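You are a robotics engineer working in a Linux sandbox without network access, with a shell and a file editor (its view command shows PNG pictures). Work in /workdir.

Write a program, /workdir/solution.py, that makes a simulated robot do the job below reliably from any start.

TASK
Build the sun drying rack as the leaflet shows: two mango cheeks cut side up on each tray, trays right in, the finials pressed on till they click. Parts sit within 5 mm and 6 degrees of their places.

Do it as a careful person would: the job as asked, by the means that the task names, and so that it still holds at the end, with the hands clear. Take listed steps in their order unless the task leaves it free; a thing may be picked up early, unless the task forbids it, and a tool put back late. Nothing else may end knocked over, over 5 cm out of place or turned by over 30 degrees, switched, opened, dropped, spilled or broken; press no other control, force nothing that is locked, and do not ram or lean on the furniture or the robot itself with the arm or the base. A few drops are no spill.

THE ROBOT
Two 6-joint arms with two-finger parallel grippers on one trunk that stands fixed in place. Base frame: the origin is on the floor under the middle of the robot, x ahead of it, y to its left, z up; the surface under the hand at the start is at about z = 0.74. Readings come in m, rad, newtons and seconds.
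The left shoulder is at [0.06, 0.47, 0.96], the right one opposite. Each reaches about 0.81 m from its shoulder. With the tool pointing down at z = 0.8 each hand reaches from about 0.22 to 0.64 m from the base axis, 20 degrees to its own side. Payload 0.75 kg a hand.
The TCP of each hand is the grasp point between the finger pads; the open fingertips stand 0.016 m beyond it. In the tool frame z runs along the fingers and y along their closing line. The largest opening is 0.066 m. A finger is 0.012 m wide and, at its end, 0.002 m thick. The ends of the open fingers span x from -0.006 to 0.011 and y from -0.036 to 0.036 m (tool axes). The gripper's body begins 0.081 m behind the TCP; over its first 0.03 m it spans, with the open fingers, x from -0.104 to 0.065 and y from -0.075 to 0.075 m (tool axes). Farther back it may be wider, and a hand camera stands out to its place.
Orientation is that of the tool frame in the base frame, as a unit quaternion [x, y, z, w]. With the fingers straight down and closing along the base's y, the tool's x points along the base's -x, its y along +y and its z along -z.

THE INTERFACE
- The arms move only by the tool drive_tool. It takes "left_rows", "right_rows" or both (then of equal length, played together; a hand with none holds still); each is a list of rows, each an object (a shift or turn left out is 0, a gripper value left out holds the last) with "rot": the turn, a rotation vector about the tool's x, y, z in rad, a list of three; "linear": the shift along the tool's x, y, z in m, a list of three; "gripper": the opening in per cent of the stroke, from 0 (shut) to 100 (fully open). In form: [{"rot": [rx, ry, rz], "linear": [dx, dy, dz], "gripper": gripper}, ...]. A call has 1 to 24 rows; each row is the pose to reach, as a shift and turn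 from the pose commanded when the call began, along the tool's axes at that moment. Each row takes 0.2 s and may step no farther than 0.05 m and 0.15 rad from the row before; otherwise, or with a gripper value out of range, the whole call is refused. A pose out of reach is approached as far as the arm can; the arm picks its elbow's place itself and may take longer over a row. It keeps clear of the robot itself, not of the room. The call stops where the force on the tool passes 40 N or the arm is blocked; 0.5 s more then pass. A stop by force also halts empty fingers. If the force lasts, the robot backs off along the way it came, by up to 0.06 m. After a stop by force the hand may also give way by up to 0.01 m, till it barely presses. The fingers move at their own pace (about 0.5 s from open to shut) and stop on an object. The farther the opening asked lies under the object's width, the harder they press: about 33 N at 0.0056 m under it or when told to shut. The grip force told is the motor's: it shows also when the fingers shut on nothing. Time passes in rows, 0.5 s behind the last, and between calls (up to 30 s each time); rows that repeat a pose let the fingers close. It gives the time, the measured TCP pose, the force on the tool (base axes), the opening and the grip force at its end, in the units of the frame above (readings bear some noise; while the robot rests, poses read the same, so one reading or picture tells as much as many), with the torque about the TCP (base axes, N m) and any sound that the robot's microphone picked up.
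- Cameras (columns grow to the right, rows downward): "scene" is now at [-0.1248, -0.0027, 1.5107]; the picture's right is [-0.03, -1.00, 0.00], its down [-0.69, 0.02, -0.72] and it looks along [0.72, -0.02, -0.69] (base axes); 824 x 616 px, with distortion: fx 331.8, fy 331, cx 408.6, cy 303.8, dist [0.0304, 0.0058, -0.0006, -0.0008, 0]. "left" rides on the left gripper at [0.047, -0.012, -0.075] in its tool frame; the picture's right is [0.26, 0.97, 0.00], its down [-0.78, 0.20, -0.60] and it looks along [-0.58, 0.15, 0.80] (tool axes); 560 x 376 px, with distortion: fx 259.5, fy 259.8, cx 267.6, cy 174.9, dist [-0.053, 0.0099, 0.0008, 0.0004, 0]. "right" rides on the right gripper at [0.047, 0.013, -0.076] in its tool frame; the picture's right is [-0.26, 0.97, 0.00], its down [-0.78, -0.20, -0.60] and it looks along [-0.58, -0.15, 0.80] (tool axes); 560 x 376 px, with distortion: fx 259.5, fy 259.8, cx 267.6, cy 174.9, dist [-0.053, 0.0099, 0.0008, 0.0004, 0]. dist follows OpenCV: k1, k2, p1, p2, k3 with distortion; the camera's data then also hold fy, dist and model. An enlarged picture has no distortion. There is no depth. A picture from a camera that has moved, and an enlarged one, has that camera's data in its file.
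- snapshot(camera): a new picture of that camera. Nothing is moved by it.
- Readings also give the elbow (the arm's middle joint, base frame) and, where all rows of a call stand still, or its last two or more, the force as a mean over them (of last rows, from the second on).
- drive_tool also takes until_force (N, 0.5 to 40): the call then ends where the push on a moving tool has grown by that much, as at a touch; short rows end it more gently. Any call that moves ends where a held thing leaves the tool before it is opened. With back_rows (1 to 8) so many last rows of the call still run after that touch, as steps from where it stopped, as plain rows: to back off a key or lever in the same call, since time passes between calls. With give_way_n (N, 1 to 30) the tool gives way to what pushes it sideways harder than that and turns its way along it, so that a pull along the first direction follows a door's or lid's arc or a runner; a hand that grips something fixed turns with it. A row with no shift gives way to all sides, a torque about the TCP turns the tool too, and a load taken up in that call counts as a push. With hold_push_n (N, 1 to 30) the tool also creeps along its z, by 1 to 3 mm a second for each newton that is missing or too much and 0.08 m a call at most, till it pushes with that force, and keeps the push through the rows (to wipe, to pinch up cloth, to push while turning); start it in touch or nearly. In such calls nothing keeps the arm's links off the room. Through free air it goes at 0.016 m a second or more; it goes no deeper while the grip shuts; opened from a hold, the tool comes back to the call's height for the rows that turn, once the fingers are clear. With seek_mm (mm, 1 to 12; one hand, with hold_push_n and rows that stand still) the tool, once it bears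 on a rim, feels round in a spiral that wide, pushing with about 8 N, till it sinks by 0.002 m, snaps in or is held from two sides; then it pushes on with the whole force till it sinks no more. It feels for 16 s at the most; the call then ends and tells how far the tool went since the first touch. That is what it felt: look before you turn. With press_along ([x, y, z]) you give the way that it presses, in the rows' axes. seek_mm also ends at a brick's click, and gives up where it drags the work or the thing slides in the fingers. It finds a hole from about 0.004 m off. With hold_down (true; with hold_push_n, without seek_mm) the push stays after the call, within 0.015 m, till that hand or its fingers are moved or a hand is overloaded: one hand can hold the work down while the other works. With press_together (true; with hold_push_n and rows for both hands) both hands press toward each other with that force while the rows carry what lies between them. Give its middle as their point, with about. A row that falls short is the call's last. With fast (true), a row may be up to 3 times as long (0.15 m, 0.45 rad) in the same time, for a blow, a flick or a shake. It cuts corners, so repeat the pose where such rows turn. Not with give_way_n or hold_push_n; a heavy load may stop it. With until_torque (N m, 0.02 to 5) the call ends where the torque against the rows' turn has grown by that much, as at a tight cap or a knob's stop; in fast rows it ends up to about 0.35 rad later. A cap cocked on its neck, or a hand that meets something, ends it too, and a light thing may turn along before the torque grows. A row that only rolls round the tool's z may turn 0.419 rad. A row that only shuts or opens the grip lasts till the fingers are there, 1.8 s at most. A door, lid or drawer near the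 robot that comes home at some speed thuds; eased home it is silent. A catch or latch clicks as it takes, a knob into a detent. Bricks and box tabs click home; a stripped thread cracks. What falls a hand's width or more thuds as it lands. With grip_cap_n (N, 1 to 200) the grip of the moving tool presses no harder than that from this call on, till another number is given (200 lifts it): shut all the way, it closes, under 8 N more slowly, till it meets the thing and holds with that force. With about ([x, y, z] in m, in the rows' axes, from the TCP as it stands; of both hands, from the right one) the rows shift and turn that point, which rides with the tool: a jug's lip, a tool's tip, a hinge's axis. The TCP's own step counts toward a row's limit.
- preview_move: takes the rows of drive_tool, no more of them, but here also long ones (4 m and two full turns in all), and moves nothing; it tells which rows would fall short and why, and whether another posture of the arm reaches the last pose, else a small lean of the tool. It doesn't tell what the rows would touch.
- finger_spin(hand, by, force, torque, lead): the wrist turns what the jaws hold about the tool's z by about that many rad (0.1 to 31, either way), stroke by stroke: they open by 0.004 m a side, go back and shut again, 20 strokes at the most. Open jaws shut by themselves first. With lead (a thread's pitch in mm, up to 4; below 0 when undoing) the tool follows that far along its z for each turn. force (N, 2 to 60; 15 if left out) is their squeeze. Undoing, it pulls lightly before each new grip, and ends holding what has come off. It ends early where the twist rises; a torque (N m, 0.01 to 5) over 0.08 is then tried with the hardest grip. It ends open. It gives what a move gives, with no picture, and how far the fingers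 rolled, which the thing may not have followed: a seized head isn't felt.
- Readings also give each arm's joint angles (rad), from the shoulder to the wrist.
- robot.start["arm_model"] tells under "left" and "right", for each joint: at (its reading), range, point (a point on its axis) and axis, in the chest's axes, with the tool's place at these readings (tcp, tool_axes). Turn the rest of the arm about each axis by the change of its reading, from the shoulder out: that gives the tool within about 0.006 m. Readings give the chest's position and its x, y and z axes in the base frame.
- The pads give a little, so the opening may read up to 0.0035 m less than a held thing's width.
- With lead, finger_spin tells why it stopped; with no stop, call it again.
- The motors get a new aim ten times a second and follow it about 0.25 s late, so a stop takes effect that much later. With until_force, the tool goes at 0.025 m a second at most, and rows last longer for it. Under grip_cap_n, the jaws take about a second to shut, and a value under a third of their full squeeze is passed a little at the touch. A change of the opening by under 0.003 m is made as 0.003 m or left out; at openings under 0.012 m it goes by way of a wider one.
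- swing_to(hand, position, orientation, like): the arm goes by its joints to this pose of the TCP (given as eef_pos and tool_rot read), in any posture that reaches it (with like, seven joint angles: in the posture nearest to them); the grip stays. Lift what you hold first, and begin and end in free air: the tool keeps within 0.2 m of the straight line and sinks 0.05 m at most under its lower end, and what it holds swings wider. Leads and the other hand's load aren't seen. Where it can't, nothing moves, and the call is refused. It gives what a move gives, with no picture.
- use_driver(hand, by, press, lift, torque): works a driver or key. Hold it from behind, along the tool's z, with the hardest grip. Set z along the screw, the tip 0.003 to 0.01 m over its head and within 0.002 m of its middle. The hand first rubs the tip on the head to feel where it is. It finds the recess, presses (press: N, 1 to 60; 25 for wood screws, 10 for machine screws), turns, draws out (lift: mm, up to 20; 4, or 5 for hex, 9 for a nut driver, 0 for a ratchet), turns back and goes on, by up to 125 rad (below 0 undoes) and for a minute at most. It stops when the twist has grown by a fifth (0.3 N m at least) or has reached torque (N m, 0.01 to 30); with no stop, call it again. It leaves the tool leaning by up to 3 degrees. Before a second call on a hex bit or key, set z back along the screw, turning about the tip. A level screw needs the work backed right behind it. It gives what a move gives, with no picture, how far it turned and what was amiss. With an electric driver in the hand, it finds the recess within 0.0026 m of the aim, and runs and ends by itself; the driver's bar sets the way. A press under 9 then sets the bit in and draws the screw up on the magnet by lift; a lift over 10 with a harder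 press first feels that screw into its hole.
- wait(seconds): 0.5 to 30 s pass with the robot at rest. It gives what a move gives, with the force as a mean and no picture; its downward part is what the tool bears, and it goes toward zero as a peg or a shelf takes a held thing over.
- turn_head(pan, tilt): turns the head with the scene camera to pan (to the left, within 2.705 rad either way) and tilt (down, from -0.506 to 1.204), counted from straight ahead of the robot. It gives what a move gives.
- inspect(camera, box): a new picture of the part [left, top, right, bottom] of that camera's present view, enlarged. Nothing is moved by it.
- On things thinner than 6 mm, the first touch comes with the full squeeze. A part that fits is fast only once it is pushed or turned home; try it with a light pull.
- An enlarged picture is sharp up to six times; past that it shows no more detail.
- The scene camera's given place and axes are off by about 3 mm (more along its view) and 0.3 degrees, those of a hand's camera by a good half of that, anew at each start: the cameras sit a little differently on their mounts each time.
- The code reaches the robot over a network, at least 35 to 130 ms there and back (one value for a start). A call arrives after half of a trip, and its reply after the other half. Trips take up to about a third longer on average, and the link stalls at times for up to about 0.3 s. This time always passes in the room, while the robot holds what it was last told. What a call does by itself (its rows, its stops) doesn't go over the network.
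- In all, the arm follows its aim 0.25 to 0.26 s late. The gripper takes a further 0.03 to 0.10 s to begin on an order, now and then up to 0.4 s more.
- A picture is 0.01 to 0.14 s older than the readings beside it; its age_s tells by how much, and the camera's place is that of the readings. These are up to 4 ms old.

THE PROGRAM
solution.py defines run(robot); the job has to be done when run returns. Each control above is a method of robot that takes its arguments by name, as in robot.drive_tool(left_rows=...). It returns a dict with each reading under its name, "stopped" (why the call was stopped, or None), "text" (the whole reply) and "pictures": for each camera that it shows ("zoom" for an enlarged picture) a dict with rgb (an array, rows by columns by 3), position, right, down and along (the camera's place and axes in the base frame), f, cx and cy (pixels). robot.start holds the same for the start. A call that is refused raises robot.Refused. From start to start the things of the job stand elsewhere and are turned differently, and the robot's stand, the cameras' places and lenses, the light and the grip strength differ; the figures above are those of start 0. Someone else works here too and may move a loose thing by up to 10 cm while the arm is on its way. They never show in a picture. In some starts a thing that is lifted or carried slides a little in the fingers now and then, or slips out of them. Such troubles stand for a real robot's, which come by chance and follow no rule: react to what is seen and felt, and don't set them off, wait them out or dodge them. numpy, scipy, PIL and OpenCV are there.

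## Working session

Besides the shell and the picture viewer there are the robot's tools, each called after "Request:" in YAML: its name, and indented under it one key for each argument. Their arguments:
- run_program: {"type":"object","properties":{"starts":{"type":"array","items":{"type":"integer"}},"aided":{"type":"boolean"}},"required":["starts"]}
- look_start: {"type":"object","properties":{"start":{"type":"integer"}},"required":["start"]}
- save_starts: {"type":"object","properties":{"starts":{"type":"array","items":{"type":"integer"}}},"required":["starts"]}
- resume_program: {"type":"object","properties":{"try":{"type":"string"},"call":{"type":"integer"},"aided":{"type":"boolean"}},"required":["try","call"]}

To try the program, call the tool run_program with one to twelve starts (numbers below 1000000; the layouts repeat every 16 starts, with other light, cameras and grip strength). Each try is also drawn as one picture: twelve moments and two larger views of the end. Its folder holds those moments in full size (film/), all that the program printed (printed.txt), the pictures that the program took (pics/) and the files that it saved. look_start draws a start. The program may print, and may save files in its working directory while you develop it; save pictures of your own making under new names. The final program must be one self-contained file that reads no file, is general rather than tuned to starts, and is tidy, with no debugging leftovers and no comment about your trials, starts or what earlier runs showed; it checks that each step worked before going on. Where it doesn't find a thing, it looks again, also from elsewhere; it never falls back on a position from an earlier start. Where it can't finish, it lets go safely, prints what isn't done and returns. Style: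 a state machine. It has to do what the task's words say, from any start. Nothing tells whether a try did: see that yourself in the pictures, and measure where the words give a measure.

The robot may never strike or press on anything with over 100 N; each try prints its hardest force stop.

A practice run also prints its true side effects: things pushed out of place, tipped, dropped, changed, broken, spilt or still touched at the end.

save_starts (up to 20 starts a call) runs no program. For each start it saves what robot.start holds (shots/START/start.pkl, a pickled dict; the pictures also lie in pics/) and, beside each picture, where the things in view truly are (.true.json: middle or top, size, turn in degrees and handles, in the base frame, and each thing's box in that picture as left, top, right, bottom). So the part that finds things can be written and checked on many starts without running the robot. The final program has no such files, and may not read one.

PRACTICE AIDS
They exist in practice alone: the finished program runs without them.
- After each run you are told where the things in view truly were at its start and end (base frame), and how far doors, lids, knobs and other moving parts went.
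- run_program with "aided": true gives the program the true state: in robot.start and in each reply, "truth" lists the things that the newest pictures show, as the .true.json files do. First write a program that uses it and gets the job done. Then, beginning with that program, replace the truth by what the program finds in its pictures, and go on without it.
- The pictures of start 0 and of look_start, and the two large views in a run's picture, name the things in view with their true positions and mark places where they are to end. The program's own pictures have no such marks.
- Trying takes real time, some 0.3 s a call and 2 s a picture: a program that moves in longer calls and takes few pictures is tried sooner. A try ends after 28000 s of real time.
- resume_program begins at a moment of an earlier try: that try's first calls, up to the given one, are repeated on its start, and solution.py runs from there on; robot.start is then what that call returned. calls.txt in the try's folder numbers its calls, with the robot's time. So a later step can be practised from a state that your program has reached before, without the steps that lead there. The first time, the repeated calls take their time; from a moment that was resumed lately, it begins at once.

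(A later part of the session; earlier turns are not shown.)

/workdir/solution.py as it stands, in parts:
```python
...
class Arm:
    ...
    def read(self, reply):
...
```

View /workdir/pics/final048.png

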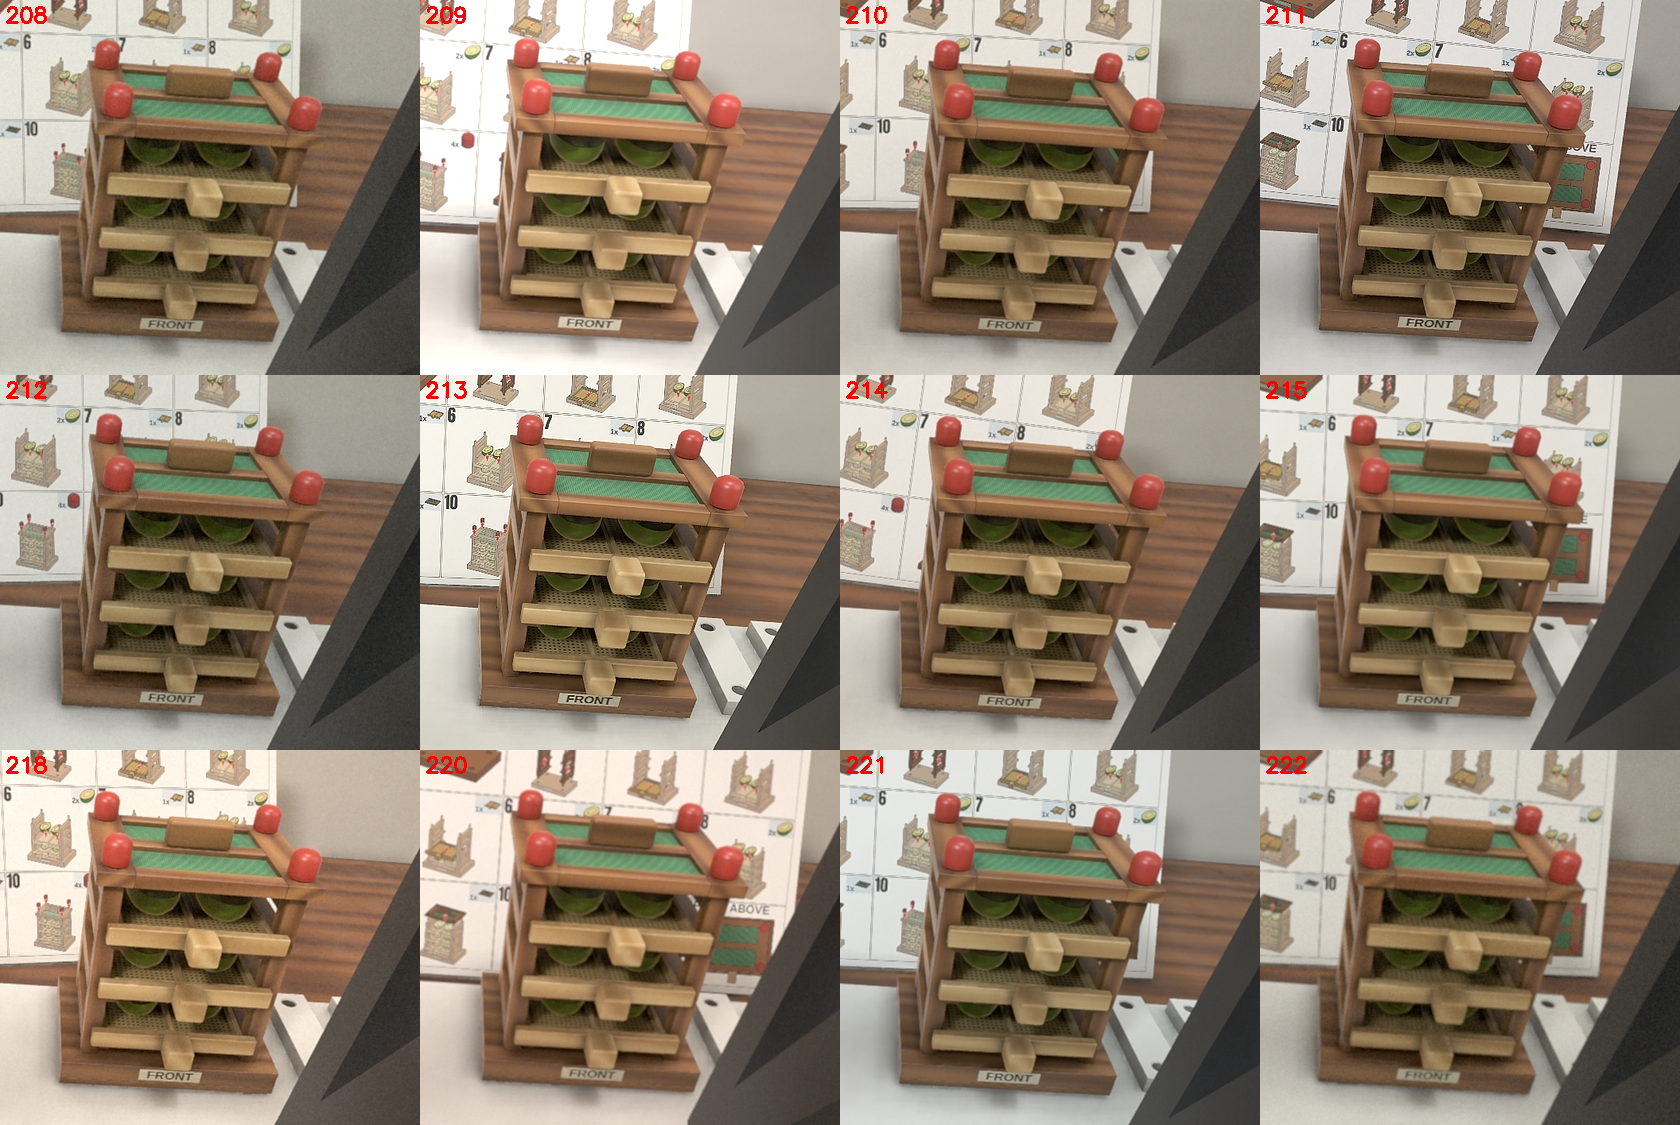

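```bash
cd /workdir && python3 - <<'EOF'
import glob,re
for d in sorted(glob.glob('runs/048_start*')):
    p=sorted((f.split('/')[-1][:-4] for f in glob.glob(d+'/pics/*.png')),key=lambda f:int(f.split('_')[0]))
    s=''.join(x.split('_')[1][0] for x in p)
    print(d[-3:],[(p[m.start()-1],p[m.start()].split('_')[0],len(m[0])) for m in re.finditer('z{3,}',s)], 'long plain runs',[(p[m.start()],len(m[0])) for m in re.finditer('l{9,}|r{12,}',s)][2:])
EOF
```

```text
208 [('203_right', '206', 4), ('260_left', '262', 4), ('489_right', '498', 4), ('944_right', '955', 4)] long plain runs []
209 [('151_right', '154', 4), ('836_right', '848', 4)] long plain runs []
210 [('171_right', '174', 4), ('358_right', '369', 4), ('851_right', '865', 4)] long plain runs []
211 [('161_right', '166', 4), ('861_right', '864', 3), ('928_right', '940', 4)] long plain runs []
212 [('130_right', '135', 4), ('448_right', '457', 4), ('819_right', '832', 4)] long plain runs []
213 [('156_right', '161', 4), ('559_left', '562', 8), ('905_left', '927', 4), ('1028_left', '1045', 4)] long plain runs []
214 [('174_right', '178', 4), ('810_right', '828', 4)] long plain runs []
215 [('154_right', '158', 4), ('816_right', '829', 4)] long plain runs []
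218 [('192_right', '195', 4), ('447_right', '450', 4), ('877_right', '892', 4)] long plain runs []
220 [('167_right', '170', 4), ('826_left', '838', 4)] long plain runs []
221 [('189_right', '194', 4), ('456_right', '459', 4), ('896_right', '908', 4)] long plain runs []
222 [('147_right', '152', 4), ('844_right', '853', 4)] long plain runs []
```

```bash
cd /workdir && cat > t47.py <<'EOF'
import glob,cv2,numpy as np,sys
rows=[]
for ev in sys.argv[2:]:
    s,n=ev.split(':'); p=sorted(glob.glob(f'runs/048_start{s}/pics/*.png'),key=lambda f:int(f.split('/')[-1].split('_')[0]))
    k=[int(f.split('/')[-1].split('_')[0]) for f in p].index(int(n)); ims=[]
    for f in (p[k-2],p[k-1],p[k],p[k+2],p[k+4]):
        im=cv2.resize(np.ascontiguousarray(np.rot90(cv2.imread(f),2)),(380,255)); cv2.putText(im,s+' '+f.split('/')[-1][:-4],(5,20),0,.6,(0,0,255),2); ims.append(im)
    rows.append(np.hstack(ims))
cv2.imwrite(sys.argv[1],np.vstack(rows))
EOF
python3 t47.py pics/ev1.png 208:262 208:498 210:369 212:457; python3 t47.py pics/ev2.png 213:562 213:927 218:450 221:459 211:864
```

```text
(no output)
```

View /workdir/pics/ev1.png

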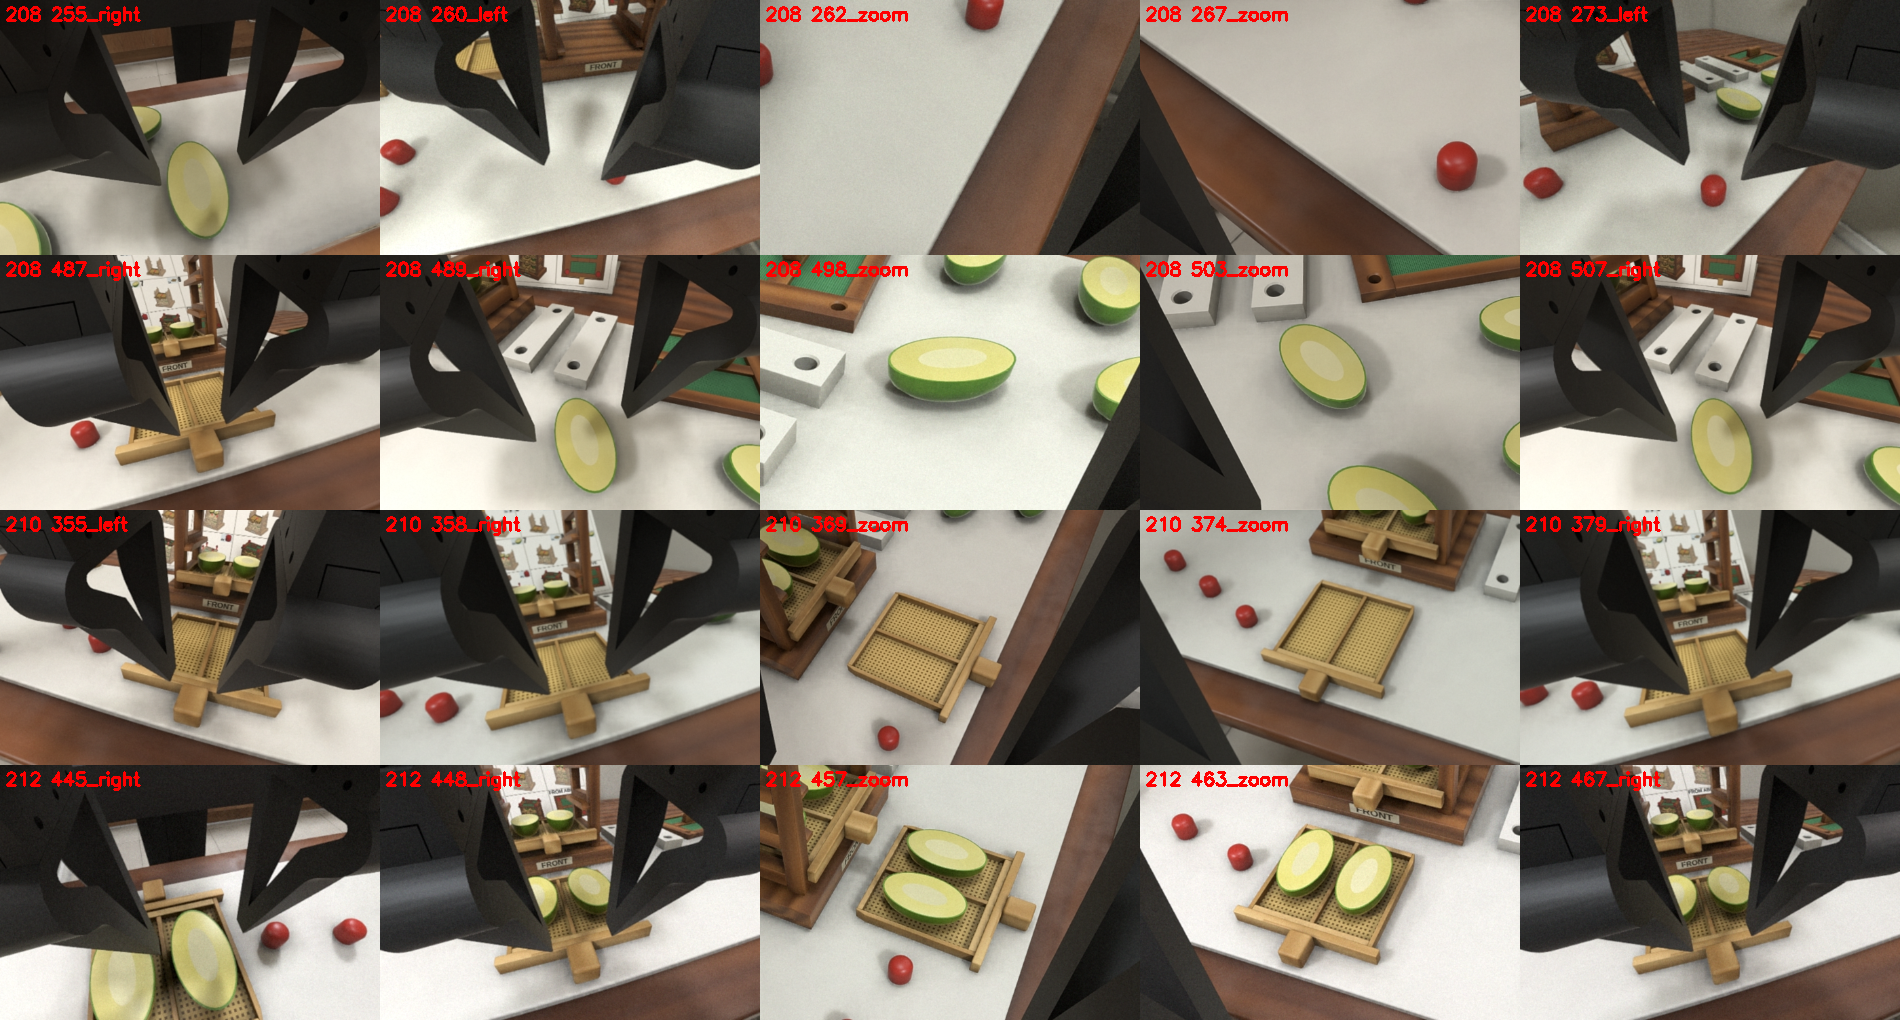

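View /workdir/pics/ev2.png

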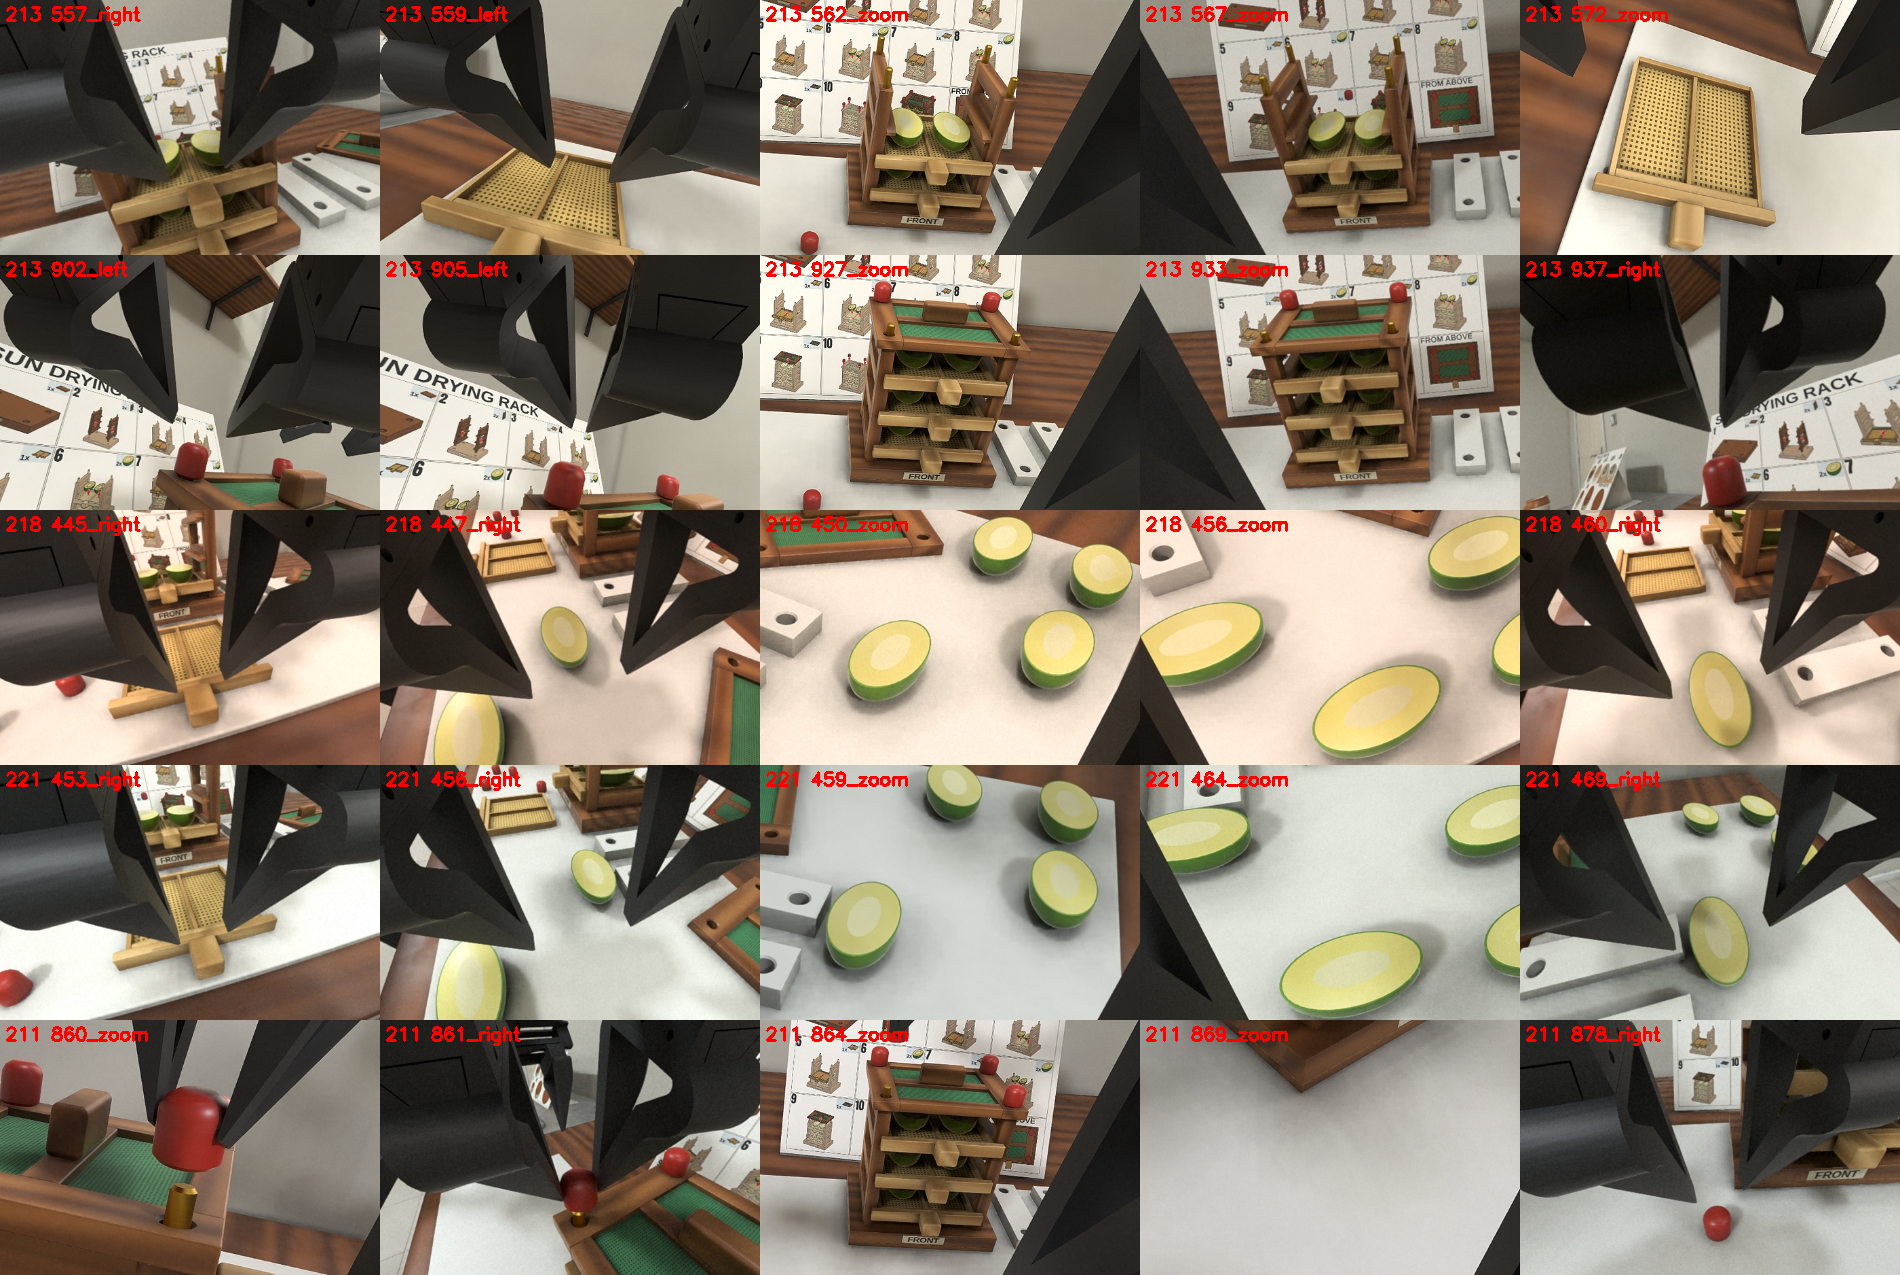

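```bash
cd /workdir && cmp solution.py runs/048_start222/solution.py && echo "identical to the tried file"; grep -nE "\blog\(|checkpoint|print\(|open\(|pickle|truth|traceback|sleep|TODO|\bmm\(" solution.py; echo ---; grep -nE "#" solution.py | cut -c1-150; tail -28 solution.py
```

```text
identical to the tried file
155:# Colours as log(red / green) and log(green / blue), against the white mat.
358:        c = np.log(self.light if light is None else light)
1459:def footprint(image, shape, T, corner):
1509:        taken = 1 - footprint(np.zeros(MAP_SIZE, np.uint8), SHAPES["mat"], self.base.T, MAP_CORNER)
1512:                footprint(taken, other.shape, other.T, MAP_CORNER)
1516:            outline = footprint(np.zeros((121, 121), np.uint8), part.shape, planar(0, 0, 0, yaw) @ attitude, -60 * MAP_STEP)
1692:        cells = np.argwhere(footprint(np.zeros(MAP_SIZE, np.uint8), part.shape, T, MAP_CORNER))
2202:        print("Not done: " + ", ".join(self.undone()) if self.undone() else "The rack is built.")
---
15:# ---------------------------------------------------------------- geometry
94:# ---------------------------------------------------------------- the arms' build
153:# ---------------------------------------------------------------- the kit's parts
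155:# Colours as log(red / green) and log(green / blue), against the white mat.
325:# ---------------------------------------------------------------- seeing
333:# The turns to try, and layers of: colour, height over the mat, coloured patches and the border round them (mm).
639:# ---------------------------------------------------------------- moving
642:# How far each joint rests from its aim after moving up, and after moving down.
646:# The spread of the joints' zero errors, and of the camera's place and turn on its mount.
762:    # -- calibration
784:    # -- motion
896:        if (self.tool() - start)[2, 3] > 0.02:  # The arm has backed off by itself, and taken its aim along.
904:# ---------------------------------------------------------------- what stands where
906:# Spreads of a part's pose: found on the mat, after a fall, left alone, and a ladder's play in the base.
914:# The first looks: target x, y and z, then the sight line's heading, elevation, length and roll.
929:# Departures from a wished view, the mildest first: cost, heading, elevation, distance factor, roll, angle off the tool.
984:    # -- keeping clear
1077:    # -- looking
1394:# ---------------------------------------------------------------- handling parts
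1396:# The spread of a part's pose between the pads (tool axes); a finial turns there most easily.
1401:# The least bend of the elbow that leaves reach for corrections.
1468:    # -- choosing how
1549:    # -- taking and leaving
1721:    # -- watching
1752:# ---------------------------------------------------------------- the leaflet's steps
1754:# Places in the base's frame, and the cheeks' places in a tray's frame.
1763:# The spread of each kind's pose in its place.
1768:# A finial that is home stands lower than this over the roof's underside; one that was heard to click is given some grace.
1836:    # -- ladders
1885:    # -- trays and cheeks
1969:    # -- roof and finials
2061:# ---------------------------------------------------------------- the state machine
                self.rest(arm)
        print("Not done: " + ", ".join(self.undone()) if self.undone() else "The rack is built.")

    def run(self):
        troubles = 0
        for _ in range(MOST_STEPS):
            action = None
            try:
                action, *arguments = self.next_state() or (None,)
                if not action:
                    break
                action(*arguments)
                self.trouble = None
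                troubles *= action in (self.recover, self.search, self.check_rack, self.put_back)
            except Exception as error:
                self.trouble, troubles = error if isinstance(error, Trouble) else Trouble(repr(error)), troubles + 1
            if troubles > MOST_TROUBLES_IN_A_ROW and action == self.recover:
                break
            self.rack_checked = action == self.check_rack
            self.rack_in_doubt &= not self.rack_checked
            if "pop" in self.left.sounds + self.right.sounds:
                self.home, self.rack_in_doubt = set(), True
            self.left.sounds, self.right.sounds = [], []
        self.finish()


def run(robot):
    Job(robot).run()
```

```bash
cd /workdir && ls -la solution.py && python3 -c "import ast;ast.parse(open('solution.py').read());print('parses')" && md5sum solution.py && find . -path '*048*' -name 'solution.py' | head -3 | xargs -r md5sum; grep -nE "open\(|truth|pickle|imwrite|\.save\(" solution.py | head
```

```text
-rw-r--r-- 1 agent agent 114914 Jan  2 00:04 solution.py
parses
acbc53ce320fe7db13156212d468d2fa  solution.py
acbc53ce320fe7db13156212d468d2fa  ./runs/048_start209/solution.py
acbc53ce320fe7db13156212d468d2fa  ./runs/048_start222/solution.py
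acbc53ce320fe7db13156212d468d2fa  ./runs/048_start210/solution.py
```

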